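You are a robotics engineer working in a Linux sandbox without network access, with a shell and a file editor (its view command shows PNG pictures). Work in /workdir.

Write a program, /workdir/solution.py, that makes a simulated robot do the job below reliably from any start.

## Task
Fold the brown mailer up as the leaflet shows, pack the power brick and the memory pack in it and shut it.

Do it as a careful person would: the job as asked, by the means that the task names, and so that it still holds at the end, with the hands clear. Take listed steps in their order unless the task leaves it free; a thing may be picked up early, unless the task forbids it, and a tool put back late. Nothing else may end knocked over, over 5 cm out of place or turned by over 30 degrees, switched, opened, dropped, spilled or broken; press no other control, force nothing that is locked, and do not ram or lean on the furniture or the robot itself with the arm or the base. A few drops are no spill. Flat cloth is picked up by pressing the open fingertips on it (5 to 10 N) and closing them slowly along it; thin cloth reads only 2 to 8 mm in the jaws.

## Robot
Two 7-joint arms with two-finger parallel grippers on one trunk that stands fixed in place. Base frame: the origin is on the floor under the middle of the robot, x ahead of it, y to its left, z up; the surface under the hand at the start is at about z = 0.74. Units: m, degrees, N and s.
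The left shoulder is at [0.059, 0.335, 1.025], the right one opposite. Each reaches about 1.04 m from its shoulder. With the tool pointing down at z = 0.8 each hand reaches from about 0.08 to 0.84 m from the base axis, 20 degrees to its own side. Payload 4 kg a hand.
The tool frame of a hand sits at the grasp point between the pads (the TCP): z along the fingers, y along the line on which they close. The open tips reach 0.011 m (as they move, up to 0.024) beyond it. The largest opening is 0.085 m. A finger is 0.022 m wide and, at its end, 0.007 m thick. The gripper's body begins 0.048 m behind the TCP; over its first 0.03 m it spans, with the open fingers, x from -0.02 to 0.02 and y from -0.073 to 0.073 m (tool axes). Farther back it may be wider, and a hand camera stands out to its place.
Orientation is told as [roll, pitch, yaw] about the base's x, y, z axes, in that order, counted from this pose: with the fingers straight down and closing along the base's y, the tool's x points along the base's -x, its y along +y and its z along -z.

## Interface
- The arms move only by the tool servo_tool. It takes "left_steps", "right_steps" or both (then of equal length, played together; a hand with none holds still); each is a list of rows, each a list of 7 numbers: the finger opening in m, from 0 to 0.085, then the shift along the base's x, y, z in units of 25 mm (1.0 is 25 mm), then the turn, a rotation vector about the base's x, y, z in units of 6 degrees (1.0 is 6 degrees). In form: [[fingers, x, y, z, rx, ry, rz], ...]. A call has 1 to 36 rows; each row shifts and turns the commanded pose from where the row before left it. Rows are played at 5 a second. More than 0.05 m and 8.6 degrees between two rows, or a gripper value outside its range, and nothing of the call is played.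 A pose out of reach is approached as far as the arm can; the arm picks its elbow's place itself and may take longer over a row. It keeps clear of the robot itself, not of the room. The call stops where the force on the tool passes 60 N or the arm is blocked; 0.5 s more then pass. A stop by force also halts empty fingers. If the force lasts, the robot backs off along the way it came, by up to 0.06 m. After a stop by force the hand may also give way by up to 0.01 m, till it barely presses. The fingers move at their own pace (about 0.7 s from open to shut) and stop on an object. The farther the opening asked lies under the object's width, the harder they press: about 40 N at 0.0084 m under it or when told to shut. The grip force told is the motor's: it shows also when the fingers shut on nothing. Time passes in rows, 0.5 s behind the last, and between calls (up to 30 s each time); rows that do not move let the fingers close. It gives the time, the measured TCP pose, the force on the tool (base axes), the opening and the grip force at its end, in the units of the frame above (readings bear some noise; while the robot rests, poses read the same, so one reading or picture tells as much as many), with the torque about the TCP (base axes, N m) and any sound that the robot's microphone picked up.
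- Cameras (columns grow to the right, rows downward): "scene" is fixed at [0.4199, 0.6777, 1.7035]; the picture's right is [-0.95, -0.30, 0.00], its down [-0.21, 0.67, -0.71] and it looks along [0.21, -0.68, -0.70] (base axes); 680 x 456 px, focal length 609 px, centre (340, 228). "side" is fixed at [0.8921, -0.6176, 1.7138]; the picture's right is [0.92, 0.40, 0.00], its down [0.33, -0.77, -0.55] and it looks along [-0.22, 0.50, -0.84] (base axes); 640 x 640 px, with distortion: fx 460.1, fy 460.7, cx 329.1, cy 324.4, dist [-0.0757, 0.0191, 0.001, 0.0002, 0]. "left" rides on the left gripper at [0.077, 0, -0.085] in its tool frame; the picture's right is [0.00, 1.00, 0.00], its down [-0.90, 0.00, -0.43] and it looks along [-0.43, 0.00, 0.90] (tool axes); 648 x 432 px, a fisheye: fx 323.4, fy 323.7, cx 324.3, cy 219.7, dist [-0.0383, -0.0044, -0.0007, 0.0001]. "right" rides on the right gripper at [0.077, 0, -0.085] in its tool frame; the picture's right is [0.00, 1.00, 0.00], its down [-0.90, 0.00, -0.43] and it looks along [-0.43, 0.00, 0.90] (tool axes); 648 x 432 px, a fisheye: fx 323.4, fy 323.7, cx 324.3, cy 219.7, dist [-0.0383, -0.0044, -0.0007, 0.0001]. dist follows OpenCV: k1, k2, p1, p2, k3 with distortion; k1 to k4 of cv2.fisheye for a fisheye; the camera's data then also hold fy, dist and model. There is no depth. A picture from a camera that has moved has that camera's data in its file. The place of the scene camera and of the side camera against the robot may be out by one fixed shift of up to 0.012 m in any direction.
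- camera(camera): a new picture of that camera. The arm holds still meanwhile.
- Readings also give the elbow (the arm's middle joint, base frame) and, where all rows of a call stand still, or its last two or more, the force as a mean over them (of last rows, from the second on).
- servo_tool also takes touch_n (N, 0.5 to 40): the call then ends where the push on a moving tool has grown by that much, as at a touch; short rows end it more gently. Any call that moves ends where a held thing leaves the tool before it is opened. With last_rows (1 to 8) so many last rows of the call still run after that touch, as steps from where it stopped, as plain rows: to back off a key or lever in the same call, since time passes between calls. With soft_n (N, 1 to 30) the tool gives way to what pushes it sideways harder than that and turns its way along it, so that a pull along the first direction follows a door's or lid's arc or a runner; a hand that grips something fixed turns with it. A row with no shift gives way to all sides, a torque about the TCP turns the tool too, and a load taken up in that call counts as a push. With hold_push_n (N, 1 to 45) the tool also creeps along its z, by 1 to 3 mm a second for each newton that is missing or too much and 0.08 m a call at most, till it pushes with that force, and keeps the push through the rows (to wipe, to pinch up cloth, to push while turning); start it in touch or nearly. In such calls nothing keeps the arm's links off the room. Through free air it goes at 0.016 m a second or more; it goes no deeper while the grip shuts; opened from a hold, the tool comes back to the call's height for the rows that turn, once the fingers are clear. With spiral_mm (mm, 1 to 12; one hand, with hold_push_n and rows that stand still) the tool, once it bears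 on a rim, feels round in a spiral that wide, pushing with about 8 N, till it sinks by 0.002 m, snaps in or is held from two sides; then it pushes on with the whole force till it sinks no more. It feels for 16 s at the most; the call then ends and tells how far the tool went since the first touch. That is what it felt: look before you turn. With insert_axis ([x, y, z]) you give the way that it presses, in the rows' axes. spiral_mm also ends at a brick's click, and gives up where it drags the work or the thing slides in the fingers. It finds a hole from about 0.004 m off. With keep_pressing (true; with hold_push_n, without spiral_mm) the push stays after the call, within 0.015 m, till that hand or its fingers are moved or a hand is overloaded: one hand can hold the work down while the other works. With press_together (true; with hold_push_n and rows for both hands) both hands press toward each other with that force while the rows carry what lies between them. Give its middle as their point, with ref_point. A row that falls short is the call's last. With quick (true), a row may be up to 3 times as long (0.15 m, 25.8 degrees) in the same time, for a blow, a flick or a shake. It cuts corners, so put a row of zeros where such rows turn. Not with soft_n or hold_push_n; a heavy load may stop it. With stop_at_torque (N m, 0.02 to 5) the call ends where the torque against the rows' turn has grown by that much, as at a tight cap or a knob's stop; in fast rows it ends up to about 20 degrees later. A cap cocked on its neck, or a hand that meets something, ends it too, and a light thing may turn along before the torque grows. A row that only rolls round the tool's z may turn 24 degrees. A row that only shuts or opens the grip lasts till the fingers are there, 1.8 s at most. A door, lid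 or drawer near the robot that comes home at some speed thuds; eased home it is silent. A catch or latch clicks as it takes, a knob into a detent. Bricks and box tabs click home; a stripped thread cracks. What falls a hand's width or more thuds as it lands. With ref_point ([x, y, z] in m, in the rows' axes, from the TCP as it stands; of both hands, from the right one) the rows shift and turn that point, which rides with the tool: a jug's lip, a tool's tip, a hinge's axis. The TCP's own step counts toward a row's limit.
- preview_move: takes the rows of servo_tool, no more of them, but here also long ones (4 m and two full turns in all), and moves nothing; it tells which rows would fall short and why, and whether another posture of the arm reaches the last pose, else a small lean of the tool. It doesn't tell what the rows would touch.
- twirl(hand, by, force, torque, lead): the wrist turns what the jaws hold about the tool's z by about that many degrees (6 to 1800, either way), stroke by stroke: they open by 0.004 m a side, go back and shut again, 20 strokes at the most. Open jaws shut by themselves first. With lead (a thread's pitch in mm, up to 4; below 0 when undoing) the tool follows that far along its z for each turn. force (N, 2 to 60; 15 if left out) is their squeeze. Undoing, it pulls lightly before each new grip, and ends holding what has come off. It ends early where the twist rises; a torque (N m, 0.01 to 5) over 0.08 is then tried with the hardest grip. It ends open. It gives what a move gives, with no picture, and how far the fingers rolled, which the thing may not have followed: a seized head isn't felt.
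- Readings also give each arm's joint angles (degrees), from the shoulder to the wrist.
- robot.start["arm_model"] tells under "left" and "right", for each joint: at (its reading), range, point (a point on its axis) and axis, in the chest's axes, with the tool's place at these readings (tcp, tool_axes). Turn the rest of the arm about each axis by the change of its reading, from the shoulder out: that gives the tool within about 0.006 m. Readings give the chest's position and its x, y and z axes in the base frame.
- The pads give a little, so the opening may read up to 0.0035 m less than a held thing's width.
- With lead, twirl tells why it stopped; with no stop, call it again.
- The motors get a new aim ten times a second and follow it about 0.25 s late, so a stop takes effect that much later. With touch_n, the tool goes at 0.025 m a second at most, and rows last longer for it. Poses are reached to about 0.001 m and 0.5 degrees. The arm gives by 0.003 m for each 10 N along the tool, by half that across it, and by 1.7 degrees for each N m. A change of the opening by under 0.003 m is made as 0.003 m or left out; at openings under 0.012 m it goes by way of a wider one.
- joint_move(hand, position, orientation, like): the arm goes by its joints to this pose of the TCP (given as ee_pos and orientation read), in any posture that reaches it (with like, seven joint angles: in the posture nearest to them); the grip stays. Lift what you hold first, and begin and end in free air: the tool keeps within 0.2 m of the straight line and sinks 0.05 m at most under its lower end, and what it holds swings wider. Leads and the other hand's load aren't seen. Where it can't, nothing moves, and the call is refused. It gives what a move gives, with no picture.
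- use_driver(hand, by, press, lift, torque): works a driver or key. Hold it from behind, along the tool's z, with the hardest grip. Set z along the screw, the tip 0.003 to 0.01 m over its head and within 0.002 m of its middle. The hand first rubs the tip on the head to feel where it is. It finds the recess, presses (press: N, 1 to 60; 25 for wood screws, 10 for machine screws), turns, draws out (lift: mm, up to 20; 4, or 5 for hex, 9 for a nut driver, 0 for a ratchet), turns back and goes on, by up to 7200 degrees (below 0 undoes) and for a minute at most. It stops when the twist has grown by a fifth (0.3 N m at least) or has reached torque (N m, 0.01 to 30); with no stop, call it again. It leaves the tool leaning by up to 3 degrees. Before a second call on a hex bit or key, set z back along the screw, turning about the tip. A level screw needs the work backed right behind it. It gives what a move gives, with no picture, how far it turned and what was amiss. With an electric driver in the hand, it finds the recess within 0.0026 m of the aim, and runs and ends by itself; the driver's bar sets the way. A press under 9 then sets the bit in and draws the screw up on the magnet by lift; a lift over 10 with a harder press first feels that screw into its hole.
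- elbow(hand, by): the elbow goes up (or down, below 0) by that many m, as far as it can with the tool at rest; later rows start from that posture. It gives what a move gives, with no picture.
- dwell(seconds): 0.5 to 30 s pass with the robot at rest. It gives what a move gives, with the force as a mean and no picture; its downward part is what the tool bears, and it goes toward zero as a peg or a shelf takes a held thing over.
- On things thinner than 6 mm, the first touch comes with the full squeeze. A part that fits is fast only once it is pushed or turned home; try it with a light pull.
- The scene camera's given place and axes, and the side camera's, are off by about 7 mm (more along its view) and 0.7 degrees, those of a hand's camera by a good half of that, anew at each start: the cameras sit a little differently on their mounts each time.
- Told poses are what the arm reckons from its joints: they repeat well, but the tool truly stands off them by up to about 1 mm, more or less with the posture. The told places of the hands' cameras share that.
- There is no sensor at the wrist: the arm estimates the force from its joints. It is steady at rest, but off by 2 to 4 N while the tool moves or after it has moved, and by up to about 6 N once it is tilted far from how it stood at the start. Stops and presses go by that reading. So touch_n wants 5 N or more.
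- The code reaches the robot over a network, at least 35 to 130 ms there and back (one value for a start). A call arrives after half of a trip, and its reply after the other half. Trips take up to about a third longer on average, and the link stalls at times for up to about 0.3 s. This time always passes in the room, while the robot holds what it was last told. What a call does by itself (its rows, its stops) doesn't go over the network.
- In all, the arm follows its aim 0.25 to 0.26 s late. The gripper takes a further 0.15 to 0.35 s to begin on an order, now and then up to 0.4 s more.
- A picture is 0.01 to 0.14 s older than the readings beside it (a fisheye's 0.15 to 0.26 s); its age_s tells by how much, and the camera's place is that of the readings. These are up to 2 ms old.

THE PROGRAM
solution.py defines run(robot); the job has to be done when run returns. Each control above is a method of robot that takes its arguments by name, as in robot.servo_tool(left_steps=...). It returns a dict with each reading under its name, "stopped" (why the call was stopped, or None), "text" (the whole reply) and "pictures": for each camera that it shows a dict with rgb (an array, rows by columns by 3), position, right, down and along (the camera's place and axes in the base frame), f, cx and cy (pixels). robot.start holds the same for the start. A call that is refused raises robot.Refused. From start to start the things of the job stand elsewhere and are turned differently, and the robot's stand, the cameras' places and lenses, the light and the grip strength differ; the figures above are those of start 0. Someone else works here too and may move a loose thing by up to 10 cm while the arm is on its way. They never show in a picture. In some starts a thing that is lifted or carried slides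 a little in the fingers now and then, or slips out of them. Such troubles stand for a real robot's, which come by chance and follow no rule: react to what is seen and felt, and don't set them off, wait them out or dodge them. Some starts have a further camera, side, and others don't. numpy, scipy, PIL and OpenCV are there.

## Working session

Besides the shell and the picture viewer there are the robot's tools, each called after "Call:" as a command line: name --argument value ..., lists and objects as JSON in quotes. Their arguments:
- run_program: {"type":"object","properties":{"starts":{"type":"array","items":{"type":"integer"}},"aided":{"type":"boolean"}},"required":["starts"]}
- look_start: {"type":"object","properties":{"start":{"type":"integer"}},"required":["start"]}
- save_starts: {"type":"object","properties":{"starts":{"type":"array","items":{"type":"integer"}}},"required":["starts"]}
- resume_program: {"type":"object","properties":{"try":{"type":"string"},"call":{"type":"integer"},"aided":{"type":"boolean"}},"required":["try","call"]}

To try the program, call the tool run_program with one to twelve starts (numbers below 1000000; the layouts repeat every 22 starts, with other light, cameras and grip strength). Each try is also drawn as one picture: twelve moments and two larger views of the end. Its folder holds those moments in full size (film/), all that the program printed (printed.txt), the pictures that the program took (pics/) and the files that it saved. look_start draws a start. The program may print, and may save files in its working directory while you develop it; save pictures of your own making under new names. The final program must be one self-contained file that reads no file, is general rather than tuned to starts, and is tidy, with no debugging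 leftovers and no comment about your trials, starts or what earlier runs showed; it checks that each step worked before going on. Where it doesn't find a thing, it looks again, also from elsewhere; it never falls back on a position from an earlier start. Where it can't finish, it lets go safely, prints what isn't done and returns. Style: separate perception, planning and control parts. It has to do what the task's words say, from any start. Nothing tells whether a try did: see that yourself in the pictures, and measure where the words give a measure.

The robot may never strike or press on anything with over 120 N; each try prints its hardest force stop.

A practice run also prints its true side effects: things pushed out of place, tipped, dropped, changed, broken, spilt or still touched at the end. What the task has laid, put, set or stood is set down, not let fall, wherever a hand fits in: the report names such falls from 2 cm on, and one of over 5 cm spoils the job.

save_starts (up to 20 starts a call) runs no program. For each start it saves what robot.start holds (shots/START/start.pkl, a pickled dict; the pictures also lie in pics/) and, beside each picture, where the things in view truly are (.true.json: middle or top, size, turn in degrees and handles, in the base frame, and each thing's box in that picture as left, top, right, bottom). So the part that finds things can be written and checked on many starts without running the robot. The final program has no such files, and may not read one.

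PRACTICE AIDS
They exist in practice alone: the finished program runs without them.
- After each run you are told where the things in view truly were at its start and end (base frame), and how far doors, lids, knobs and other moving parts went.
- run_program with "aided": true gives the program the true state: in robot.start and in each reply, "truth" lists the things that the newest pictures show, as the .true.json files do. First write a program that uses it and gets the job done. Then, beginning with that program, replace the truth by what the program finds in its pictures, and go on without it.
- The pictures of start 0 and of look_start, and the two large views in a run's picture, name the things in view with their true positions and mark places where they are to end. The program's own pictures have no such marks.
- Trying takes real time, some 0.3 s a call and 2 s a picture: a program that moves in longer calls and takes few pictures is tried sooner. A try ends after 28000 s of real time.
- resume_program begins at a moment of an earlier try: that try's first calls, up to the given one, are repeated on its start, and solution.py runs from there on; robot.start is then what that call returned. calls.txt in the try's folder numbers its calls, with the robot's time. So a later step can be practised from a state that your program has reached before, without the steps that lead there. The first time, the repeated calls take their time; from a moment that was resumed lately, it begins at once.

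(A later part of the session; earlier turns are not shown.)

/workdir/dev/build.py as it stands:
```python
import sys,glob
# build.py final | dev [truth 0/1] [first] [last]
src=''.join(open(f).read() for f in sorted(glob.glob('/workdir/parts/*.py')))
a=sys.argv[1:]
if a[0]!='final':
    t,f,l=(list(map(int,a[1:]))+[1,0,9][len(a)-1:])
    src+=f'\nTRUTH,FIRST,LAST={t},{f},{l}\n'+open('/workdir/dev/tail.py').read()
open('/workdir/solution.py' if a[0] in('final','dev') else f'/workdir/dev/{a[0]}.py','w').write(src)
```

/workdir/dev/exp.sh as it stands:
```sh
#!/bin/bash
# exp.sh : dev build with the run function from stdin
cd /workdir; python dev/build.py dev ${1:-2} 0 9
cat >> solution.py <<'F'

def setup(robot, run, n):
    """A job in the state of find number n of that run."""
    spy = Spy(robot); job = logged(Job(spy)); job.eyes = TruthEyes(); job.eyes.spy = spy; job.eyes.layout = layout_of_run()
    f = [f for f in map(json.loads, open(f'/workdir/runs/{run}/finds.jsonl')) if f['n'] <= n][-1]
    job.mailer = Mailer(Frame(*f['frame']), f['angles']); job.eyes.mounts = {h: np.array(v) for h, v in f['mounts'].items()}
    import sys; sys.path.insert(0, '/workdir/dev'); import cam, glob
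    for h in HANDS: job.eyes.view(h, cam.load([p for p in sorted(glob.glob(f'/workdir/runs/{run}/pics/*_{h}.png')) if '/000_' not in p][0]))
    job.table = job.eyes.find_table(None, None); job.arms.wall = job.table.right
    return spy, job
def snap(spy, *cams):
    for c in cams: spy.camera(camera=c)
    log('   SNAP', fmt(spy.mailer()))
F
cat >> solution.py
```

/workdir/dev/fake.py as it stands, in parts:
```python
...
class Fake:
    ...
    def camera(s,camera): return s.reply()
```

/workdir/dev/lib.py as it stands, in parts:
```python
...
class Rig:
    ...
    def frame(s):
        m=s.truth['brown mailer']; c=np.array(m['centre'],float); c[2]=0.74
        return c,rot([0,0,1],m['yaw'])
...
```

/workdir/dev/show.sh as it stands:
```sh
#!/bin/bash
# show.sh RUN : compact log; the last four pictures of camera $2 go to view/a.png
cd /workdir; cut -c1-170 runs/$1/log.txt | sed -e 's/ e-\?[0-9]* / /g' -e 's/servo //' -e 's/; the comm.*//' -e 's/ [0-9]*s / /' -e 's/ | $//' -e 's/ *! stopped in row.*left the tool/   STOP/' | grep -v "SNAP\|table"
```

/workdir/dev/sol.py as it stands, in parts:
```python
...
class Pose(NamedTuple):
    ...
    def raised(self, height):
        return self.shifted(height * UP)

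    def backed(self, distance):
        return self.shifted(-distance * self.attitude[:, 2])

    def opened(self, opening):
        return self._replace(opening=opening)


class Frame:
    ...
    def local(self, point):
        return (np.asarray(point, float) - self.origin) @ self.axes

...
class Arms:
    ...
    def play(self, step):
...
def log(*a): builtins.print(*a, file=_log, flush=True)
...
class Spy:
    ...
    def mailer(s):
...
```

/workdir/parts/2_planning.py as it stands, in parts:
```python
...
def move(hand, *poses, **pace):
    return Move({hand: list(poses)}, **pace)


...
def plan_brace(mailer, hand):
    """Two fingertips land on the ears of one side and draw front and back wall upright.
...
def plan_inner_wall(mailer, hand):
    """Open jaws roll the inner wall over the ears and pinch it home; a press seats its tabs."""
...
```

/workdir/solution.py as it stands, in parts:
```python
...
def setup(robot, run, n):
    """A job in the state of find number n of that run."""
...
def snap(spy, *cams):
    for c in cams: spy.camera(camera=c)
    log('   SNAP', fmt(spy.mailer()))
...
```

```bash
cd /workdir && dev/show.sh 055_start14 | sed -n '/^\[249\]/,/^\[268\]/p'; echo; dev/show.sh 063_start14 | head -16; echo; for r in runs/05[0-4]* runs/04*; do b=$(basename $r); [ -f $r/log.txt ] && dev/show.sh $b | awk -v b=$b '/== plan_inner_wall/{on=1; print "--", b, $0} /^== /&&!/plan_inner/{on=0} /^#####/{on=0} on && (/RT=|LT=|RI=|LI=/||/heard/) && !/look/ {print "   ", $0}' ; done | cut -c1-150 | head -150
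```

```text
[249] L2(-98,6,65) f[0,-2,2] g48 | LFE=89
   STOP
[250] L2(-98,4,63) f[0,2,16] g49 | RI=17
[251] R15(90,-8,20) f[0,-2,1] g36 | (549.1,60.3,-88.9) front=83 RT=67 RI=87
[252] R3(91,-8,15) f[-1,-2,1] g33 | RI=92
[253] R13(101,-8,13) f[-4,-2,0] g9 | (549.1,60.0,-88.9) RI=113
[254] R5(101,-8,14) f[-3,-4,-1] g30 | (549.3,60.1,-88.7) RT=63 RI=107
[255] R3(100,-10,98) f[0,-2,-3] g30 | (550.0,58.3,-88.0) LFE=88 LBE=88 RFE=86 RBE=89 RO=53 RT=38 RI=62 tilt1
[256] R4(100,-10,92) f[3,-2,2] g9 | RO=49 RI=57
[257] R2(99,-10,76) f[6,-2,7] g10 | RO=41 RT=56 RI=58
[258] R8(93,-9,73) f[1,-3,3] g0 | (550.0,59.3,-88.0) LBE=89 RFE=99 RBE=87 RO=44 RT=43 RI=79
   STOP
[259] R7(93,-9,72) f[-3,-5,25] g0 | (551.0,59.7,-88.0) RBE=89 RT=42 RI=80
[260] R2(99,-12,128) f[0,-1,-1] g0 | (551.1,59.5,-88.0) back=89 lid=-4 RFE=86 RT=38 RI=62
[261] L3(-99,4,83) f[0,-1,-1] g50 | (551.0,59.7,-88.0) RBE=85
[262] L4(-99,4,192) f[1,0,1] g50 | (550.6,59.8,-88.0) front=79
[263] L23(-227,-9,267) f[1,-2,0] g0 | (550.8,59.6,-88.4) back=76
[264] R36(232,-21,261) f[1,-2,-1] g0 | (551.0,59.7,-88.0)
[265] R4(232,-22,268) f[1,-1,0] g0
  look (551.0,59.7,-88.0) front=79 back=76 LFE=88 LBE=89 LO=46 RFE=86 RBE=85 RO=44 RT=38 RI=62 q0.96 ERR [-1.7 -2.1 -0.3] RT+17 RI-18
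== plan_inner_wall {'hand': 'right'} {'left': (None, 64), 'right': (None, 5)}
[268] L22(-56,-10,17) f[0,-1,0] g0 | (550.8,59.6,-88.4)

[1] R2(94,-8,80) f[-2,-1,4] g57 | (549.6,60.0,-89.2) front=78 LFE=89 LBE=88 LO=46 RFE=97 RBE=102 RO=92 RT=52 RI=21
[2] L3(-98,6,122) f[1,-1,0] g85 | RFE=96 RBE=101 RI=22
[3] L5(-100,4,82) f[0,-1,1] g85 | RO=91 RI=23
[4] L6(-98,9,69) f[-1,1,12] g87 | (549.7,60.0,-89.2) back=68 LFE=90 LBE=89 RBE=100 RI=24
[5] L2(-98,5,64) f[0,-1,6] g83 | back=80 LBE=90 RFE=90 RBE=92 RO=90 RT=54 RI=22
[6] L2(-98,4,63) f[0,1,5] g75 | back=84 RBE=90
[7] L2(-98,3,62) f[0,0,5] g67 | back=87 RT=55
[8] L2(-98,1,61) f[-1,0,6] g59 | back=88
[9] L2(-98,1,59) f[0,-2,6] g51 | back=89
[10] dwell
FIRST [88, 90]
[12] L4(-100,2,77) f[1,0,-1] g49 | (549.7,60.0,-89.0) LFE=89 LBE=89
   STOP
[13] L1(-100,2,81) f[1,-1,-1] g49 | RI=21
[14] L5(-101,2,82) f[1,-1,0] g85
REST [80, 81]

-- 051_start0 == plan_inner_wall {'hand': 'right'} {'left': (None, 100), 'right': (None, 100)}
    [211] R25(89,-8,82) f[1,1,5] g56 | front=71 RFE=110 RBE=111 RO=96 RT=50 RI=16
    [213] L3(-59,-8,104) f[1,0,-3] g0 | (562.6,38.7,-90.3) RI=17
    [217] L2(-100,12,68) f[1,0,3] g75 | (562.7,39.0,-90.0) RFE=107 RBE=106 RO=94 RT=53 RI=16
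    [218] L2(-101,11,67) f[2,0,8] g78 | LBE=87 RFE=105 RT=54 RI=15
    [219] L2(-101,10,65) f[1,1,6] g71 | LFE=85 LBE=86 RFE=102 RBE=105 RO=92 RT=56
    [220] L2(-101,10,64) f[1,1,6] g64 | RFE=98 RBE=103 RO=91 RT=57
    [221] L2(-102,10,63) f[2,2,5] g58 | RFE=91 RBE=94 RO=90 RT=58
    [223] L2(-102,10,61) f[1,0,8] g46 | LO=43 RBE=90 RT=59
    [225] L2(-100,10,61) f[0,1,10] g34 | RW=-2 RT=60
    [226] R15(88,-9,21) f[0,-1,3] g36 | (562.6,38.9,-90.2) front=83 RT=71 RI=81
    [227] R3(89,-8,15) f[-2,-1,2] g32 | RT=72 RI=86
    [228] R13(100,-8,13) f[1,-2,0] g9 | RT=69 RI=111
    [229] R5(100,-8,14) f[-1,0,2] g30 | RFE=89 RO=89 RT=65 RI=104
    [230] R3(97,-10,99) f[0,0,0] g30 | (564.0,35.7,-90.0) RFE=86 RBE=88 RO=56 RT=40 RI=61 tilt3
    [231] R4(95,-11,89) f[-1,-1,1] g0 | (564.0,36.0,-89.0) RBE=89 RO=55 RT=42 RI=64 tilt2
    [232] R2(93,-12,77) f[-1,0,3] g0 | (564.0,35.7,-89.0) RO=54 RT=45 RI=71 tilt1
    [233] R8(87,-12,70) f[-3,-5,23] g0 | RFE=98 RO=61 RT=42 RI=74
    [234] R2(94,-12,130) f[0,1,-1] g0 | (564.0,36.0,-89.0) lid=-3 LFE=84 RFE=86 RO=55 RT=40 RI=60 tilt1
-- 051_start0 == plan_inner_wall {'hand': 'right'} {'left': (None, 100), 'right': (None, 100)}
    [261] R15(98,-8,63) f[2,-5,9] g36 | (566.0,39.0,-89.0) LFE=85 LBE=90 LO=39 RFE=85 RBE=86 RO=48 RT=107 RI=6
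    [262] L4(-99,8,60) f[1,-2,3] g33 | LFE=86 RFE=84 RO=46 RT=103 RI=12
    [263] L5(-99,-7,148) f[3,1,-1] g33 | (566.2,39.1,-89.4) front=88 back=87 LFE=85 RBE=85 RT=102
    [264] R4(98,-7,62) f[0,-1,2] g54 | (566.3,40.1,-89.1) front=82 back=81 RFE=82 RBE=83 RO=40 RT=98 RI=16
    [265] R5(93,-7,151) f[0,1,-1] g54 | (566.1,40.1,-89.0) LBE=87 RO=47 RT=67 RI=10
-- 051_start0 == plan_inner_wall {'hand': 'right'} {'left': (None, 100), 'right': (None, 100)}
    [276] R22(90,-8,80) f[0,0,2] g56 | RO=48 RT=80 RI=17
    [277] L4(-58,-7,24) f[0,1,0] g0 | RT=79
    [290] R15(95,-8,63) f[0,-4,7] g37 | (566.7,41.3,-89.0) LFE=86 LBE=88 RFE=88 RBE=87 RO=47 RT=107 RI=7
    [291] L4(-101,9,60) f[0,-1,5] g34 | RFE=85 RBE=86 RO=45 RT=104 RI=11
    [292] L5(-101,-6,147) f[0,-1,-1] g34 | (566.7,41.3,-89.4) front=88 back=88 RFE=84 RI=12
    [293] R4(96,-6,62) f[0,-1,2] g53 | (567.7,42.1,-88.9) front=83 back=82 RFE=82 RBE=84 RO=40 RT=99 RI=16
    [294] R5(91,-8,152) f[1,0,1] g53 | (568.1,42.1,-89.0) LBE=87 RO=47 RT=69 RI=10
-- 052_start1 == plan_inner_wall {'hand': 'right'} {'left': (None, 100), 'right': (None, 49)}
    [240] R25(91,-8,82) f[1,-1,3] g57 | RFE=104 RBE=104 RO=93 RT=52 RI=19
    [242] L3(-57,-4,104) f[0,1,0] g0 | (551.3,41.3,-89.0) RFE=102 RO=92 RI=20
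    [245] L5(-101,11,69) f[1,1,13] g87 | LFE=87 LBE=90 RFE=105 RBE=102 RI=21
    [246] L2(-101,9,65) f[-1,1,6] g76 | RFE=98 RBE=94 RO=91 RT=56 RI=19
    [247] L2(-101,8,62) f[-1,0,12] g79 | LFE=86 RFE=96 RBE=92 RI=18
    [248] L2(-101,6,62) f[-1,2,6] g80 | (551.3,41.7,-89.0) RFE=93 RT=57
    [252] L2(-101,2,58) f[-1,2,8] g52 | RT=58
    [253] R15(87,-8,20) f[0,0,2] g37 | (551.3,41.7,-89.2) front=89 RT=98 RI=52
    [254] R3(89,-8,15) f[1,0,3] g32 | RI=58
    [255] R13(101,-8,15) f[-1,-1,3] g9 | (551.3,42.5,-89.2) front=90 LBE=89 LO=42 RT=70 RI=110
    [256] R5(101,-8,14) f[-1,1,-1] g30 | RT=76 RI=103
    [257] R3(100,-9,99) f[-1,-2,-1] g30 | (551.3,42.3,-89.0) RT=77 RI=102
    [260] R8(96,-8,70) f[1,-6,23] g0 | RT=94 RI=86
       ! heard: click, click
    [261] R2(98,-8,130) f[-1,-1,-1] g0 | (551.4,42.3,-89.2) back=90 RT=93
-- 052_start1 == plan_inner_wall {'hand': 'left'} {'left': ([-22, 12, -38, 103, 18, 47, -24], 73), 'right': (None, 100)}
    [275] L25(-91,-8,81) f[-1,1,2] g56 | (553.1,43.5,-89.9) LFE=90 LBE=90 LO=90 LT=62 LI=13
    [276] L15(-88,-8,21) f[1,0,3] g36 | (553.2,43.6,-89.9) LT=99 LI=51
    [277] L3(-90,-8,15) f[2,1,3] g33 | LI=58
    [278] L13(-101,-8,14) f[1,-1,5] g9 | (553.2,43.8,-90.0) LT=70 LI=110
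    [279] L5(-100,-8,15) f[0,0,-1] g30 | LT=76 LI=104
    [280] L3(-100,-8,99) f[0,0,-2] g30 | LI=103
    [283] L8(-96,-8,70) f[-2,-4,26] g0 | (553.3,43.8,-89.8) LT=94 LI=86
       ! heard: click, click
    [284] L2(-97,-9,129) f[0,0,-2] g0 | (553.4,43.8,-89.8) LT=93
-- 052_start3 == plan_inner_wall {'hand': 'right'} {'left': (None, 100), 'right': (None, 100)}
    [222] R25(90,-8,82) f[1,0,5] g56 | (549.4,38.6,-89.3) RFE=107 RBE=107 RO=94 RT=51 RI=18
    [225] L6(-102,5,122) f[0,0,1] g85 | RFE=106 RI=19
    [227] L5(-101,9,69) f[0,1,10] g87 | LFE=86 RFE=108 RBE=105 RO=93 RI=20
    [229] L2(-101,6,67) f[-2,0,5] g80 | RFE=104 RBE=100 RO=92 RT=54 RI=18
    [230] L2(-101,5,64) f[0,0,8] g81 | RFE=103 RBE=98 RT=55
    [231] L2(-102,4,62) f[0,0,5] g73 | LFE=85 LBE=88 RFE=97 RBE=94 RO=91 RT=56
    [232] L2(-102,3,60) f[0,-1,6] g66 | RFE=91 RBE=91 RO=90 RT=57
    [233] L2(-101,2,59) f[-1,0,4] g59 | LFE=86 LBE=89 LO=43 RFE=90 RBE=90 RI=17
    [234] L2(-101,2,57) f[0,1,7] g52 | (549.3,39.0,-89.0) LO=42 RT=58
    [235] R15(88,-8,21) f[2,0,6] g37 | (549.3,39.0,-89.2) front=90 RO=89 RT=98 RI=51
    [236] R3(89,-8,15) f[2,-1,5] g33 | RO=90 RT=99 RI=56
    [237] R13(101,-8,14) f[-2,-1,5] g9 | (549.3,41.0,-89.2) front=91 LFE=87 LBE=87 RT=73 RI=107
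    [238] R5(102,-9,14) f[0,1,2] g30 | RT=79 RI=100
    [242] R8(98,-7,70) f[3,-5,23] g0 | RT=92 RI=88
       ! heard: click, click
-- 052_start3 == plan_inner_wall {'hand': 'left'} {'left': ([-12, 11, -25, 103, 12, 46, -19], 75), 'right': (None, 100)}
    [257] L25(-89,-8,81) f[-1,-1,1] g57 | (549.6,41.0,-89.2) LFE=90 LBE=90 LO=90 LT=63 LI=12
    [258] L15(-87,-8,21) f[-1,0,2] g36 | (549.6,41.0,-89.1) LT=99 LI=51
    [259] L3(-89,-8,15) f[-1,2,3] g33 | LI=58
    [260] L13(-100,-8,15) f[1,1,6] g9 | (549.6,41.2,-89.1) LT=70 LI=110
    [261] L5(-100,-8,16) f[3,0,2] g30 | LT=76 LI=104
    [262] L3(-99,-7,98) f[-1,0,0] g30 | LI=103
    [265] L8(-95,-8,69) f[-2,-5,25] g0 | (549.8,41.2,-89.4) LT=94 LI=86
       ! heard: click, click
    [266] L2(-97,-9,130) f[1,1,1] g0 | (549.8,41.2,-89.3) back=89 LT=93
-- 052_start9 == plan_inner_wall {'hand': 'right'} {'left': (None, 100), 'right': (None, 98)}
    [229] R25(89,-7,82) f[-2,2,2] g57 | RFE=105 RBE=105 RO=93 RT=51 RI=19
    [230] L4(-57,-4,24) f[-1,-2,-1] g0 | RT=50 RI=20
    [234] L5(-101,11,70) f[0,0,11] g87 | LBE=91 RFE=106 RT=51
    [236] L2(-101,6,66) f[0,-2,8] g79 | RFE=104 RBE=98 RO=92 RT=53
    [237] L2(-101,5,64) f[0,-1,7] g74 | RFE=96 RBE=94 RO=91 RT=54
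    [238] L2(-101,4,63) f[-1,-1,8] g67 | RFE=92 RBE=91 RO=90 RT=55
    [239] L2(-102,3,62) f[0,-1,8] g60 | LBE=90 LO=43 RFE=90 RBE=90 RI=19
    [240] L2(-101,2,61) f[0,-2,6] g52 | LO=42 RT=56
    [241] R15(87,-7,22) f[-3,1,2] g37 | front=89 RO=89 RT=98 RI=52
    [242] R3(89,-7,16) f[-3,3,2] g33 | RI=58
    [243] R13(100,-7,16) f[1,1,4] g9 | (550.6,39.0,-88.1) front=90 LBE=88 LO=39 RO=90 RT=71 RI=109
    [244] R5(100,-7,16) f[-2,1,0] g30 | RT=79 RI=101
    [245] R3(98,-7,100) f[-1,0,-1] g30 | (550.7,39.0,-88.0) RI=100
    [248] R8(94,-8,69) f[2,-3,20] g0 | RT=94 RI=86
       ! heard: click, click
    [249] R2(95,-8,131) f[-2,-1,-2] g0 | lid=-3 RT=93
-- 052_start9 == plan_inner_wall {'hand': 'left'} {'left': ([-12, 11, -25, 102, 13, 47, -19], 75), 'right': (None, 100)}
    [263] L25(-89,-9,81) f[0,-2,4] g56 | LFE=90 LBE=90 LO=90 LT=62 LI=13
    [264] L15(-87,-9,21) f[1,-2,5] g37 | LT=99 LI=51
    [265] L3(-88,-8,16) f[2,-1,4] g33 | LI=57
    [266] L13(-100,-9,15) f[2,-1,4] g9 | (552.2,40.6,-88.8) LT=72 LI=108
    [267] L5(-100,-9,16) f[1,-1,1] g30 | LT=78 LI=101
    [269] L4(-96,-8,90) f[1,-1,2] g0 | LT=79
    [271] L8(-95,-8,69) f[-4,-8,26] g0 | (552.3,40.6,-88.6) LT=94 LI=86
       ! heard: click, click
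    [272] L2(-96,-8,130) f[0,-2,0] g0 | (552.4,40.6,-88.6) back=89 LT=93
-- 054_start0 == plan_inner_wall {'hand': 'right'} {'left': (None, 68), 'right': (None, 94)}
    [213] R25(89,-9,82) f[0,1,6] g56 | front=78 RFE=106 RBE=105 RO=93 RT=51 RI=20
    [214] L4(-58,-7,23) f[1,0,-1] g0 | RI=21
    [218] L5(-101,11,69) f[0,-1,12] g87 | LBE=88 RFE=106 RBE=104 RO=92 RI=22
    [220] L2(-101,7,67) f[1,0,3] g77 | RFE=100 RBE=96 RO=91 RT=54 RI=21
    [221] L2(-101,6,64) f[1,-1,8] g80 | LBE=89 RFE=95 RBE=92 RT=55 RI=20
    [222] L2(-101,6,62) f[0,0,8] g72 | LBE=88 RFE=92 RBE=91 RO=90 RT=56
    [225] L2(-101,2,58) f[1,0,6] g52 | RT=57 RI=19
    [226] R15(87,-8,20) f[-2,1,3] g36 | (565.6,41.0,-89.2) front=89 RT=99 RI=52
    [227] R3(89,-7,15) f[0,-1,3] g32 | RI=58
    [228] R13(101,-9,15) f[-2,-2,5] g9 | (566.1,43.0,-88.9) front=90 LBE=86 LO=43 RT=70 RI=110
    [229] R5(101,-8,16) f[-1,-1,1] g30 | (565.8,43.0,-89.2) RT=78 RI=102
    [230] R3(101,-9,98) f[-1,0,0] g30 | (565.7,43.0,-89.0) RI=101
    [233] R8(98,-9,70) f[4,-5,26] g0 | (566.3,43.0,-89.0) RT=92 RI=89
       ! heard: click, click
    [234] R2(98,-9,130) f[-1,0,0] g0 | (566.3,43.0,-89.2) RT=91
-- 054_start0 == plan_inner_wall {'hand': 'left'} {'left': ([-22, 13, -38, 102, 18, 47, -24], 77), 'right': (None, 67)}
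    [248] L25(-90,-7,81) f[1,0,4] g56 | (566.3,43.0,-89.2) LFE=90 LBE=90 LO=90 LT=62 LI=13
    [249] L15(-87,-8,22) f[1,0,4] g36 | (566.4,43.0,-89.1) back=89 LT=99 LI=50
    [250] L3(-89,-8,16) f[1,1,5] g33 | (566.4,43.2,-89.1) LI=57
    [251] L13(-101,-8,14) f[-1,-2,2] g9 | (566.6,43.2,-89.1) LT=70 LI=110
    [252] L5(-101,-8,15) f[1,0,0] g30 | LT=77 LI=102
    [253] L3(-100,-7,100) f[1,-1,-1] g30 | LT=78
    [255] L2(-96,-8,76) f[0,0,1] g0 | LI=101
    [256] L8(-95,-8,69) f[0,-6,24] g0 | LT=94 LI=86
       ! heard: click, click
    [257] L2(-97,-8,130) f[2,0,-1] g0 | LT=93
-- 054_start10 == plan_inner_wall {'hand': 'right'} {'left': (None, 78), 'right': ([26, 14, 0, 96, 12, 50, -33], 53)}
    [280] R25(90,-7,81) f[2,3,4] g56 | front=78 RFE=105 RBE=105 RO=93 RT=51 RI=20
    [281] L4(-58,-8,25) f[0,1,-1] g0 | RI=21
    [284] L3(-102,5,77) f[1,0,1] g85 | RBE=104 RI=22
    [286] L2(-101,7,67) f[0,0,2] g83 | LFE=88 RFE=103 RBE=99 RT=53 RI=21
    [287] L2(-101,6,65) f[0,0,10] g85 | RFE=96 RBE=94 RO=91 RT=55 RI=20
    [289] L2(-101,6,64) f[0,0,10] g77 | LBE=89 RFE=90 RBE=90 RI=19
    [290] L2(-101,4,62) f[0,2,7] g72 | RT=56
    [292] L2(-101,2,60) f[-1,2,5] g55 | LO=45 RI=18
    [295] R15(88,-7,22) f[1,1,6] g36 | (552.8,61.0,-88.9) front=91 LBE=87 RT=98 RI=52
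    [296] R3(89,-7,15) f[0,1,4] g32 | RT=99 RI=58
```

```bash
cd /workdir && tail -14 runs/063_start14/calls.txt | cut -c1-200; sed -n 250,256p runs/055_start14/calls.txt | cut -c1-200; sed -n '/^def run/,$p' runs/063_start14/solution.py | tail -45; ls runs/063_start14 runs/063_start14/film
```

```text
327 745.0 s servo_tool
328 745.0 s camera
329 748.7 s servo_tool
330 749.9 s servo_tool
331 753.8 s servo_tool
332 756.2 s servo_tool
333 757.4 s servo_tool
334 758.8 s servo_tool
335 759.8 s servo_tool
336 762.0 s servo_tool
337 763.0 s servo_tool
338 764.2 s servo_tool
339 765.0 s servo_tool
340 766.4 s servo_tool
250 647.8 s servo_tool
251 651.5 s servo_tool
252 652.6 s servo_tool
253 656.1 s servo_tool
254 658.1 s servo_tool
255 659.3 s servo_tool
256 660.7 s servo_tool
    if TRUTH:
        job.eyes = TruthEyes(); job.eyes.spy = spy; job.eyes.layout = layout_of_run() if layout is None else layout
    stages = job.stages()
    try:
        if FIRST:
            job.table = job.eyes.find_table(None, None); job.arms.wall = job.table.right; job.mailer = spy.mailer(); job.items = {i.name: job.eyes.find_item(None, i, None) for i in ITEMS if i.name in spy.truth}; job.look()
        for name, stage in stages[FIRST:LAST]:
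            log('#####', name, f'real {time.time() - t0:.0f}s'); stage()
        log('##### END', f'real {time.time() - t0:.0f}s', fmt(job.mailer))
    except Exception:
        log(traceback.format_exc()); log('##### FAILED', f'real {time.time() - t0:.0f}s')
    return job

def setup(robot, run, n):
    """A job in the state of find number n of that run."""
    spy = Spy(robot); job = logged(Job(spy)); job.eyes = TruthEyes(); job.eyes.spy = spy; job.eyes.layout = layout_of_run()
    f = [f for f in map(json.loads, open(f'/workdir/runs/{run}/finds.jsonl')) if f['n'] <= n][-1]
    job.mailer = Mailer(Frame(*f['frame']), f['angles']); job.eyes.mounts = {h: np.array(v) for h, v in f['mounts'].items()}
    import sys; sys.path.insert(0, '/workdir/dev'); import cam, glob
    for h in HANDS: job.eyes.view(h, cam.load([p for p in sorted(glob.glob(f'/workdir/runs/{run}/pics/*_{h}.png')) if '/000_' not in p][0]))
    job.table = job.eyes.find_table(None, None); job.arms.wall = job.table.right
    return spy, job
def snap(spy, *cams):
    for c in cams: spy.camera(camera=c)
    log('   SNAP', fmt(spy.mailer()))
def angles(spy):
    M = spy.mailer(); out = []
    for w, sg in (('front', -1), ('back', 1)):
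        p = M.frame.local(np.array(spy.truth[f'left {w} ear']['centre']) * 1000)
        out.append(round(float(90 - np.degrees((sg * p[1] - 33.0) / 34)) + 1.5 * (sg > 0)))
    return out
def run(robot):
    spy, job = setup(robot, '055_start14', 238)
    job.arms.play(move('right', job.arms.aims['right'].shifted(job.mailer.frame.vector([3, 0, -1])), settle=1))
    steps = plan_brace(job.mailer, 'left')
    for s in steps[:9]: job.arms.play(s)
    spy.camera(camera='left'); log('FIRST', angles(spy))
    for e in ((2.5, 0, 0), (-2.5, -2, 0), (0, 0, 0), (1.5, 2, 0), (-1.5, 2, 0), (3.5, 0, 0), (-3.5, 0, 0)):
        steps = plan_brace(shifted(spy.mailer(), e), 'left')
        for s in steps[9:11]: job.arms.play(s)
        spy.camera(camera='left'); log('REST', angles(spy))
        for s in steps[11:]: job.arms.play(s)
        spy.camera(camera='left'); log('ANGLES', e, angles(spy))
    steps = plan_inner_wall(job.mailer, 'right'); i = [k for k, s in enumerate(steps) if isinstance(s, Release)][0]
    for s in steps[i + 1 + len(plan_brace(job.mailer, 'left')):]: job.arms.play(s)
runs/063_start14:
calls.jsonl
calls.txt
film
film.png
log.txt
looks.jsonl
pics
printed.txt
solution.py

runs/063_start14/film:
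00_630s.png
01_630s.png
02_663s.png
03_663s.png
04_663s.png
05_699s.png
06_699s.png
07_737s.png
08_737s.png
09_737s.png
10_766s.png
11_766s.png
```

```bash
cd /workdir && dev/show.sh 062_start14 | tail -14; echo; dev/show.sh 061_start14 | tail -22
```

```text
REST {'front': 81.0, 'back': 80.5}
[48] L5(-96,-6,118) f[0,-1,0] g83
[49] L3(-97,-6,77) f[0,-1,0] g83
[50] L6(-96,-3,67) f[0,-2,9] g84 | LBE=90
[51] L10(-96,-8,67) f[1,-1,11] g75
[52] L3(-96,-7,64) f[0,-2,12] g76
[53] L2(-96,-6,64) f[-1,-2,11] g74
[54] L2(-96,-5,64) f[0,-3,12] g71
[55] L2(-96,-4,64) f[2,-2,12] g69 | RW=-2
[56] L2(-96,-4,63) f[-1,-3,14] g66
ANGLES {'front': 91.1, 'back': 88.9}
[58] R15(90,-8,21) f[-2,-1,2] g36 | (552.6,57.9,-90.2) front=91 RT=69 RI=85
[59] R3(91,-9,15) f[-2,-2,0] g33 | RT=70 RI=90
[60] R13(100,-8,13) f[-3,0,0] g9 | (552.6,57.7,-90.3) RT=69 RI=111

[32] L2(-101,3,64) f[0,1,6] g49
[33] L2(-101,3,63) f[1,2,8] g40 | LBE=89
[34] L2(-102,2,61) f[0,0,8] g36
[35] L2(-101,1,59) f[0,-1,8] g29
ANGLES {'front': 83.4, 'back': 88.2}
[37] L3(-101,1,80) f[-1,-1,-2] g29
[38] L2(-102,1,120) f[0,-1,0] g29 | (550.0,60.0,-89.0)
[39] L5(-97,-0,120) f[1,-1,0] g56
[40] L3(-97,-2,75) f[0,-1,0] g56
[41] L5(-97,2,65) f[0,-1,7] g56
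[42] L2(-97,1,64) f[1,-1,7] g51 | LFE=89
[43] L2(-97,0,63) f[1,-2,6] g45
[44] L2(-97,-0,62) f[0,-2,7] g41 | LBE=88
[45] L2(-97,0,61) f[0,-1,7] g37
[46] L2(-97,-0,60) f[0,0,7] g31 | LBE=89
[47] L2(-96,-0,59) f[0,0,8] g28
ANGLES {'front': 89.6, 'back': 88.7}
[49] R15(89,-9,20) f[-3,-2,4] g36 | (549.8,60.0,-88.9) front=91 RO=89 RT=98 RI=54
[50] R3(91,-9,14) f[-1,-2,0] g33 | RI=61
[51] R13(101,-10,13) f[-2,-1,1] g9 | (550.3,60.4,-88.6) LFE=88 LBE=87 LO=45 RO=90 RT=70 RI=110
   STOP
[52] R5(101,-10,13) f[-2,-2,2] g9 | (550.6,59.4,-88.6) LBE=86
```

```bash
cd /workdir && dev/exp.sh <<'EOF'
def run(robot):
    spy, job = setup(robot, '055_start14', 238)
    A = job.arms; F = job.mailer.frame
    steps = plan_inner_wall(job.mailer, 'right'); i = [k for k, s in enumerate(steps) if isinstance(s, Release)][0]
    steps = steps[i + 1 + len(plan_brace(job.mailer, 'left')):]
    for k, p in enumerate(steps[0].paths['right']):
        A.play(move('right', p, stride=6, settle=1))
        if k in (2, 5): snap(spy, 'right')
    A.play(steps[1]); snap(spy, 'right')
    A.play(steps[2]); snap(spy, 'right')
    p = A.aims['right']
    for d in (3, 6, 9, 12, 15):
        A.play(move('right', p.raised(-d), settle=2))
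    snap(spy, 'right')
    A.play(move('right', p.raised(-5).opened(30), settle=4))
    A.play(move('right', p.opened(30).backed(85)))
    snap(spy, 'right')
EOF
```

```text
(no output)
```

Call:
resume_program --try "063_start14" --call 327 --aided true

```text
start 14: the program ran to its end; ended at 769 s after 22 calls; force stops 0; side effects: mailer left front ear is still touched; mailer left back ear is still touched; mailer lid is still touched; picture: runs/064_start14/film.png
truly, at the start (base frame, m): brown mailer middle [0.557, 0.087, 0.741], turned -69.0 degrees; power brick middle [0.634, 0.39, 0.752], turned -59.0 degrees; brown mailer inside top [0.561, 0.088, 0.743], turned -69.0 degrees; memory pack middle [0.699, -0.349, 0.749], turned 80.0 degrees; brown mailer left wall top middle [0.493, 0.249, 0.741], turned to 0.0 degrees (shut 90.0, open 0.0); brown mailer left outer wall middle [0.507, 0.215, 0.741], turned to 0.0 degrees (shut 90.0, open 0.0); brown mailer left inner wall middle [0.48, 0.284, 0.741], turned to 0.0 degrees (shut 90.0, open 0.0); brown mailer left back ear middle [0.598, 0.24, 0.741], turned to 0.0 degrees (shut 90.0, open 0.0); brown mailer right front ear middle [0.516, -0.067, 0.741], turned to -0.0 degrees (shut 90.0, open 0.0); brown mailer right inner wall middle [0.634, -0.11, 0.741], turned to 0.0 degrees (shut 90.0, open 0.0); brown mailer left front ear middle [0.423, 0.171, 0.741], turned to -0.0 degrees (shut 90.0, open 0.0); brown mailer right wall top middle [0.621, -0.076, 0.741], turned to 0.0 degrees (shut 90.0, open 0.0); brown mailer right outer wall middle [0.607, -0.041, 0.741], turned to 0.0 degrees (shut 90.0, open 0.0); brown mailer left lid wing middle [0.691, 0.265, 0.741], turned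 to 0.0 degrees (shut 90.0, open 0.0); brown mailer back wall middle [0.646, 0.121, 0.741], turned to -0.0 degrees (shut 90.0, open 0.0); brown mailer front wall middle [0.468, 0.052, 0.741], turned to 0.0 degrees (shut 90.0, open 0.0)
truly, at the end (base frame, m): brown mailer middle [0.552, 0.06, 0.742], turned -89.0 degrees; power brick middle [0.723, 0.421, 0.752], turned 53.0 degrees; brown mailer inside top [0.556, 0.06, 0.744], turned -89.0 degrees; memory pack middle [0.699, -0.349, 0.749], turned 80.0 degrees; brown mailer right wall top middle [0.553, -0.045, 0.813], turned to 52.1 degrees (shut 90.0, open 0.0); brown mailer left front ear middle [0.517, 0.16, 0.773], turned to 88.6 degrees (shut 90.0, open 0.0); brown mailer left wall top middle [0.549, 0.214, 0.792], turned to 1.1 degrees (shut 90.0, open 0.0); brown mailer left back ear middle [0.583, 0.161, 0.774], turned to 89.9 degrees (shut 90.0, open 0.0); brown mailer left outer wall middle [0.549, 0.187, 0.766], turned to 45.5 degrees (shut 90.0, open 0.0); brown mailer right inner wall middle [0.553, -0.016, 0.794], turned to 79.8 degrees (shut 90.0, open 0.0); brown mailer right lid wing middle [0.617, -0.056, 0.871], turned to -1.4 degrees (shut 90.0, open 0.0); brown mailer left inner wall middle [0.549, 0.239, 0.819], turned to 1.1 degrees (shut 90.0, open 0.0); brown mailer left lid wing middle [0.613, 0.179, 0.87], turned to -1.4 degrees (shut 90.0, open 0.0); brown mailer right outer wall middle [0.553, -0.045, 0.777], turned to 86.3 degrees (shut 90.0, open 0.0); brown mailer right front ear middle [0.52, -0.041, 0.775], turned to 89.4 degrees (shut 90.0, open 0.0); brown mailer right back ear middle [0.586, -0.039, 0.775], turned to 89.4 degrees (shut 90.0, open 0.0)
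truly, parts that move: brown mailer left wall top turns from 90 (shut) to 0 (open) degrees: 0 at the start, 0 to 1.3 on the way, 1.1 at the end; brown mailer left outer wall turns from 90 (shut) to 0 (open) degrees: 0 at the start, 0 to 46.4 on the way, 45.5 at the end; brown mailer left inner wall turns from 90 (shut) to 0 (open) degrees: 0 at the start, 0 to 1.3 on the way, 1.1 at the end; brown mailer left back ear turns from 90 (shut) to 0 (open) degrees: 0 at the start, 0 to 91.4 on the way, 89.9 at the end; brown mailer right front ear turns from 90 (shut) to 0 (open) degrees: -0 at the start, -0 to 104.6 on the way, 89.4 at the end; brown mailer right inner wall turns from 90 (shut) to 0 (open) degrees: 0 at the start, 0 to 110.9 on the way, 79.8 at the end; brown mailer left front ear turns from 90 (shut) to 0 (open) degrees: -0 at the start, -0 to 91 on the way, 88.6 at the end; brown mailer right wall top turns from 90 (shut) to 0 (open) degrees: 0 at the start, 0 to 71.3 on the way, 52.1 at the end
```

```bash
cd /workdir && dev/show.sh 064_start14; cat dev/last4.py; ls runs/064_start14/pics | tail -6; python dev/last4.py 064_start14 right -6 -4 -3 -2
```

```text
[1] R4(92,-9,68) f[0,0,5] g56 | (550.3,61.0,-89.2) front=92 LFE=88 LBE=89 LO=46 RFE=90 RBE=90 RO=90 RT=66 RI=27
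[2] R3(87,-9,61) f[1,-4,6] g57 | front=91 RT=67 RI=35
[3] R3(87,-9,53) f[1,-3,5] g53 | RT=68 RI=50
[5] R3(87,-8,44) f[-1,0,1] g48 | (550.3,61.0,-89.0) RT=69 RI=60
[6] R3(88,-10,36) f[-1,-3,2] g43 | (550.3,61.0,-89.2) RT=70 RI=70
[7] R3(89,-9,28) f[0,-1,0] g39 | RI=78
[9] R3(91,-9,20) f[-2,-1,0] g36 | RT=71 RI=84
[10] R3(92,-9,14) f[-3,-1,1] g33 | LBE=90 RI=89
[12] R13(101,-9,13) f[-5,2,0] g9 | (550.6,60.7,-89.2) LBE=89 RT=69 RI=111
[14] R3(101,-8,13) f[-4,1,4] g9 | (550.6,60.5,-89.2)
[15] R3(101,-8,13) f[-2,-2,10] g9 | (550.6,60.2,-89.1) LBE=90
[16] R3(101,-9,13) f[-2,-4,13] g9 | (550.8,60.3,-88.9)
[17] R3(101,-9,13) f[-1,-5,17] g9
[18] R3(101,-9,13) f[0,-7,22] g9 | (551.1,60.3,-88.9)
[20] R5(102,-10,9) f[-1,-1,-2] g30 | RT=66 RI=106
[21] R3(101,-10,98) f[-2,-1,1] g30 | (551.7,60.0,-89.0) LFE=89 RFE=89 RBE=89 RO=86 RT=52 RI=80
import cv2,glob,sys,numpy as np
fs=sorted(glob.glob(f'/workdir/runs/{sys.argv[1]}/pics/*_{sys.argv[2]}.png')); fs=[f for f in fs if '/000_' not in f]; idx=list(map(int,sys.argv[3:]))
ims=[cv2.resize(cv2.imread(fs[i])[150:400,120:530],None,fx=1.5,fy=1.5,interpolation=cv2.INTER_CUBIC) for i in idx]
cv2.imwrite('/workdir/view/a.png',np.vstack([np.hstack(ims[i:i+2]) for i in range(0,len(ims),2)]))
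388_right.json
388_right.png
394_right.json
394_right.png
397_right.json
397_right.png
```

View /workdir/view/a.png

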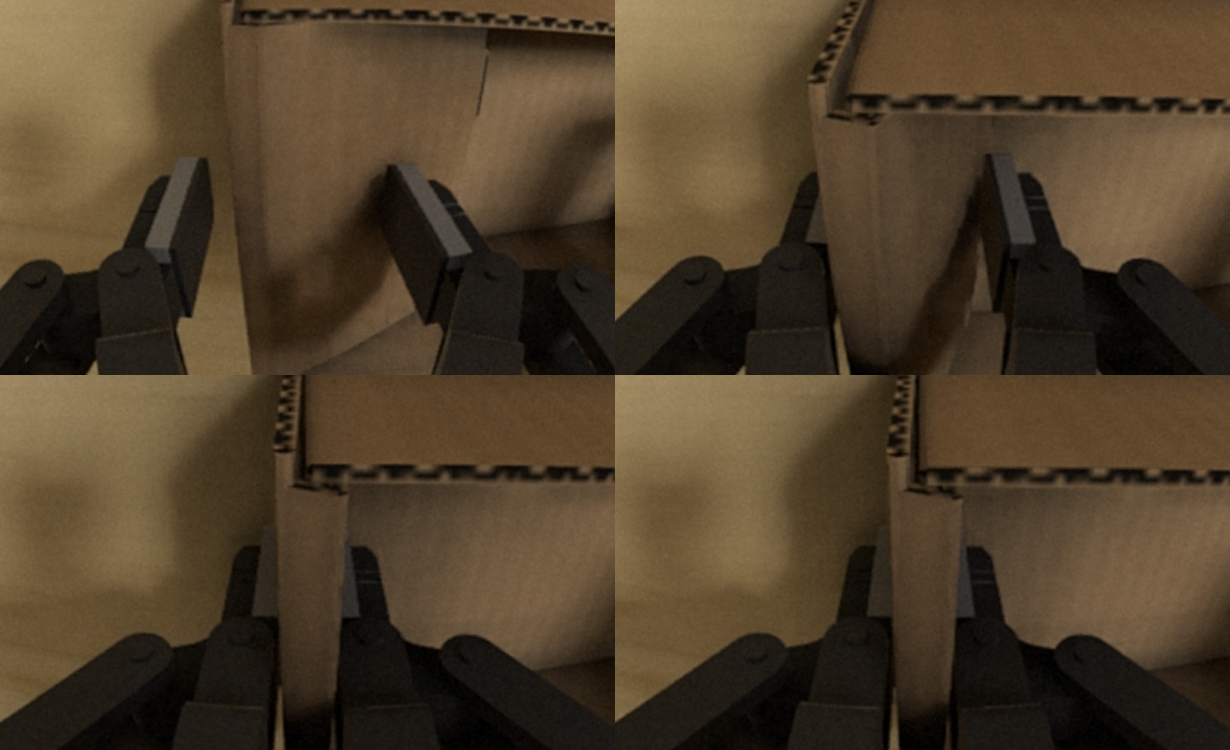

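```bash
cd /workdir && dev/exp.sh <<'EOF'
def angles(spy):
    M = spy.mailer(); out = []
    for w, sg in (('front', -1), ('back', 1)):
        p = M.frame.local(np.array(spy.truth[f'left {w} ear']['centre']) * 1000)
        out.append(round(float(90 - np.degrees((sg * p[1] - 33.0) / 34)) + 1.5 * (sg > 0)))
    return out
def run(robot):
    spy, job = setup(robot, '055_start14', 238)
    A = job.arms; F = job.mailer.frame
    steps = plan_inner_wall(job.mailer, 'right'); i = [k for k, s in enumerate(steps) if isinstance(s, Release)][0]
    steps = steps[i + 1 + len(plan_brace(job.mailer, 'left')):]
    A.play(move('right', A.aims['right'].opened(56), settle=0)); spy.camera(camera='left'); log('ANGLES', angles(spy))
    p = A.aims['left']
    A.play(move('left', p.opened(p.opening + 7).raised(-3), settle=4)); spy.camera(camera='left'); log('ANGLES', angles(spy))
    for k, p in enumerate(steps[0].paths['right']):
        A.play(move('right', p, stride=6, settle=1))
        if k in (0, 2, 5): spy.camera(camera='left'); log('ANGLES', angles(spy))
    for s in steps[1:]: A.play(s)
EOF
```

```text
(no output)
```

Call:
resume_program --try "063_start14" --call 327 --aided true

```text
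start 14: the program ran to its end; ended at 774 s after 25 calls; force stops 0; side effects: none; picture: runs/065_start14/film.png
truly, at the start (base frame, m): brown mailer middle [0.557, 0.087, 0.741], turned -69.0 degrees; power brick middle [0.634, 0.39, 0.752], turned -59.0 degrees; brown mailer inside top [0.561, 0.088, 0.743], turned -69.0 degrees; memory pack middle [0.699, -0.349, 0.749], turned 80.0 degrees; brown mailer left wall top middle [0.493, 0.249, 0.741], turned to 0.0 degrees (shut 90.0, open 0.0); brown mailer left outer wall middle [0.507, 0.215, 0.741], turned to 0.0 degrees (shut 90.0, open 0.0); brown mailer left inner wall middle [0.48, 0.284, 0.741], turned to 0.0 degrees (shut 90.0, open 0.0); brown mailer left back ear middle [0.598, 0.24, 0.741], turned to 0.0 degrees (shut 90.0, open 0.0); brown mailer right front ear middle [0.516, -0.067, 0.741], turned to -0.0 degrees (shut 90.0, open 0.0); brown mailer right inner wall middle [0.634, -0.11, 0.741], turned to 0.0 degrees (shut 90.0, open 0.0); brown mailer left front ear middle [0.423, 0.171, 0.741], turned to -0.0 degrees (shut 90.0, open 0.0); brown mailer right wall top middle [0.621, -0.076, 0.741], turned to 0.0 degrees (shut 90.0, open 0.0); brown mailer right outer wall middle [0.607, -0.041, 0.741], turned to 0.0 degrees (shut 90.0, open 0.0); brown mailer left lid wing middle [0.691, 0.265, 0.741], turned to 0.0 degrees (shut 90.0, open 0.0); brown mailer back wall middle [0.646, 0.121, 0.741], turned to -0.0 degrees (shut 90.0, open 0.0); brown mailer front wall middle [0.468, 0.052, 0.741], turned to 0.0 degrees (shut 90.0, open 0.0)
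truly, at the end (base frame, m): brown mailer middle [0.552, 0.06, 0.741], turned -89.0 degrees; power brick middle [0.723, 0.421, 0.752], turned 53.0 degrees; brown mailer inside top [0.556, 0.06, 0.743], turned -89.0 degrees; memory pack middle [0.699, -0.349, 0.749], turned 80.0 degrees; brown mailer right inner wall middle [0.554, -0.055, 0.816], turned to 60.8 degrees (shut 90.0, open 0.0); brown mailer right wall top middle [0.554, -0.085, 0.799], turned to 41.6 degrees (shut 90.0, open 0.0); brown mailer right lid wing middle [0.649, -0.056, 0.866], turned to -1.4 degrees (shut 90.0, open 0.0); brown mailer right front ear middle [0.513, -0.043, 0.779], turned to 86.0 degrees (shut 90.0, open 0.0); brown mailer right back ear middle [0.596, -0.042, 0.78], turned to 85.4 degrees (shut 90.0, open 0.0); brown mailer right outer wall middle [0.554, -0.065, 0.768], turned to 52.1 degrees (shut 90.0, open 0.0); brown mailer left lid wing middle [0.645, 0.178, 0.866], turned to -1.5 degrees (shut 90.0, open 0.0); brown mailer lid middle [0.646, 0.061, 0.865], turned to -1.2 degrees (shut 90.0, open 0.0); brown mailer left inner wall middle [0.55, 0.238, 0.82], turned to 1.1 degrees (shut 90.0, open 0.0); brown mailer tuck flap middle [0.67, 0.061, 0.952], turned to 0.8 degrees (shut 90.0, open 0.0); brown mailer front wall middle [0.484, 0.059, 0.775], turned to 79.0 degrees (shut 90.0, open 0.0); brown mailer left wall top middle [0.55, 0.213, 0.793], turned to 1.1 degrees (shut 90.0, open 0.0)
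truly, parts that move: brown mailer left wall top turns from 90 (shut) to 0 (open) degrees: 0 at the start, 0 to 1.1 on the way, 1.1 at the end; brown mailer left outer wall turns from 90 (shut) to 0 (open) degrees: 0 at the start, 0 to 45.5 on the way, 45.5 at the end; brown mailer left inner wall turns from 90 (shut) to 0 (open) degrees: 0 at the start, 0 to 1.2 on the way, 1.1 at the end; brown mailer left back ear turns from 90 (shut) to 0 (open) degrees: 0 at the start, 0 to 89.5 on the way, 87.6 at the end; brown mailer right front ear turns from 90 (shut) to 0 (open) degrees: -0 at the start, -0 to 90 on the way, 86 at the end; brown mailer right inner wall turns from 90 (shut) to 0 (open) degrees: 0 at the start, 0 to 110.9 on the way, 60.8 at the end; brown mailer left front ear turns from 90 (shut) to 0 (open) degrees: -0 at the start, -0 to 88.5 on the way, 85.8 at the end; brown mailer right wall top turns from 90 (shut) to 0 (open) degrees: 0 at the start, 0 to 72.9 on the way, 41.6 at the end
```

```bash
cd /workdir && dev/show.sh 065_start14
```

```text
[1] R1(96,-10,84) f[-1,0,1] g56 | (550.3,61.0,-89.0) LFE=88 LBE=89 LO=46 RFE=90 RBE=90 RO=90 RT=52 RI=18
ANGLES [91, 91]
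[3] L5(-100,-2,63) f[0,-4,18] g68
ANGLES [91, 89]
[5] R4(91,-10,68) f[0,-4,4] g56 | RT=67 RI=25
ANGLES [91, 89]
[7] R3(87,-10,61) f[0,-2,3] g57 | RT=70 RI=33
[8] R3(87,-9,53) f[0,-2,5] g53 | RI=47
ANGLES [91, 91]
[10] R3(87,-9,45) f[-2,-1,3] g49 | RT=71 RI=57
[11] R3(89,-9,35) f[-2,-2,2] g43 | (550.3,61.0,-89.2) front=91 RT=72 RI=69
[12] R3(89,-9,29) f[-2,0,2] g39 | RI=76
ANGLES [90, 90]
[14] R3(90,-9,21) f[-1,-1,2] g36 | RO=89 RT=73 RI=81
[15] R3(92,-9,14) f[-3,-1,1] g33 | RI=87
[16] R13(101,-9,13) f[-2,-2,-1] g9 | (550.6,60.7,-89.2) LBE=90 RO=90 RT=69 RI=111
[17] R5(102,-9,14) f[-3,1,1] g30 | RT=67 RI=103
[18] R3(101,-11,99) f[1,-2,0] g30 | (552.0,59.7,-89.0) LBE=89 RFE=89 RBE=89 RO=83 RT=46 RI=68
[19] R4(98,-11,89) f[1,-3,1] g0 | (552.3,59.7,-89.0) RI=67
[20] R2(99,-11,76) f[0,-3,2] g0 | RO=82 RI=66
[21] R8(95,-10,69) f[1,-6,21] g0 | LW=-2 RT=58
[22] R2(99,-11,130) f[-1,-3,-1] g0 | (552.3,59.7,-89.2) front=92 RO=80 RT=50 RI=65
[23] L3(-101,-5,72) f[0,-1,-1] g66 | (552.3,59.7,-89.0) LFE=86 LBE=88 RFE=86 RBE=85 RO=52 RT=42 RI=61
   STOP
[24] L1(-100,-5,82) f[0,-1,0] g66
[25] L4(-100,-4,193) f[1,0,-1] g66 | (552.2,59.8,-89.0) front=79
```

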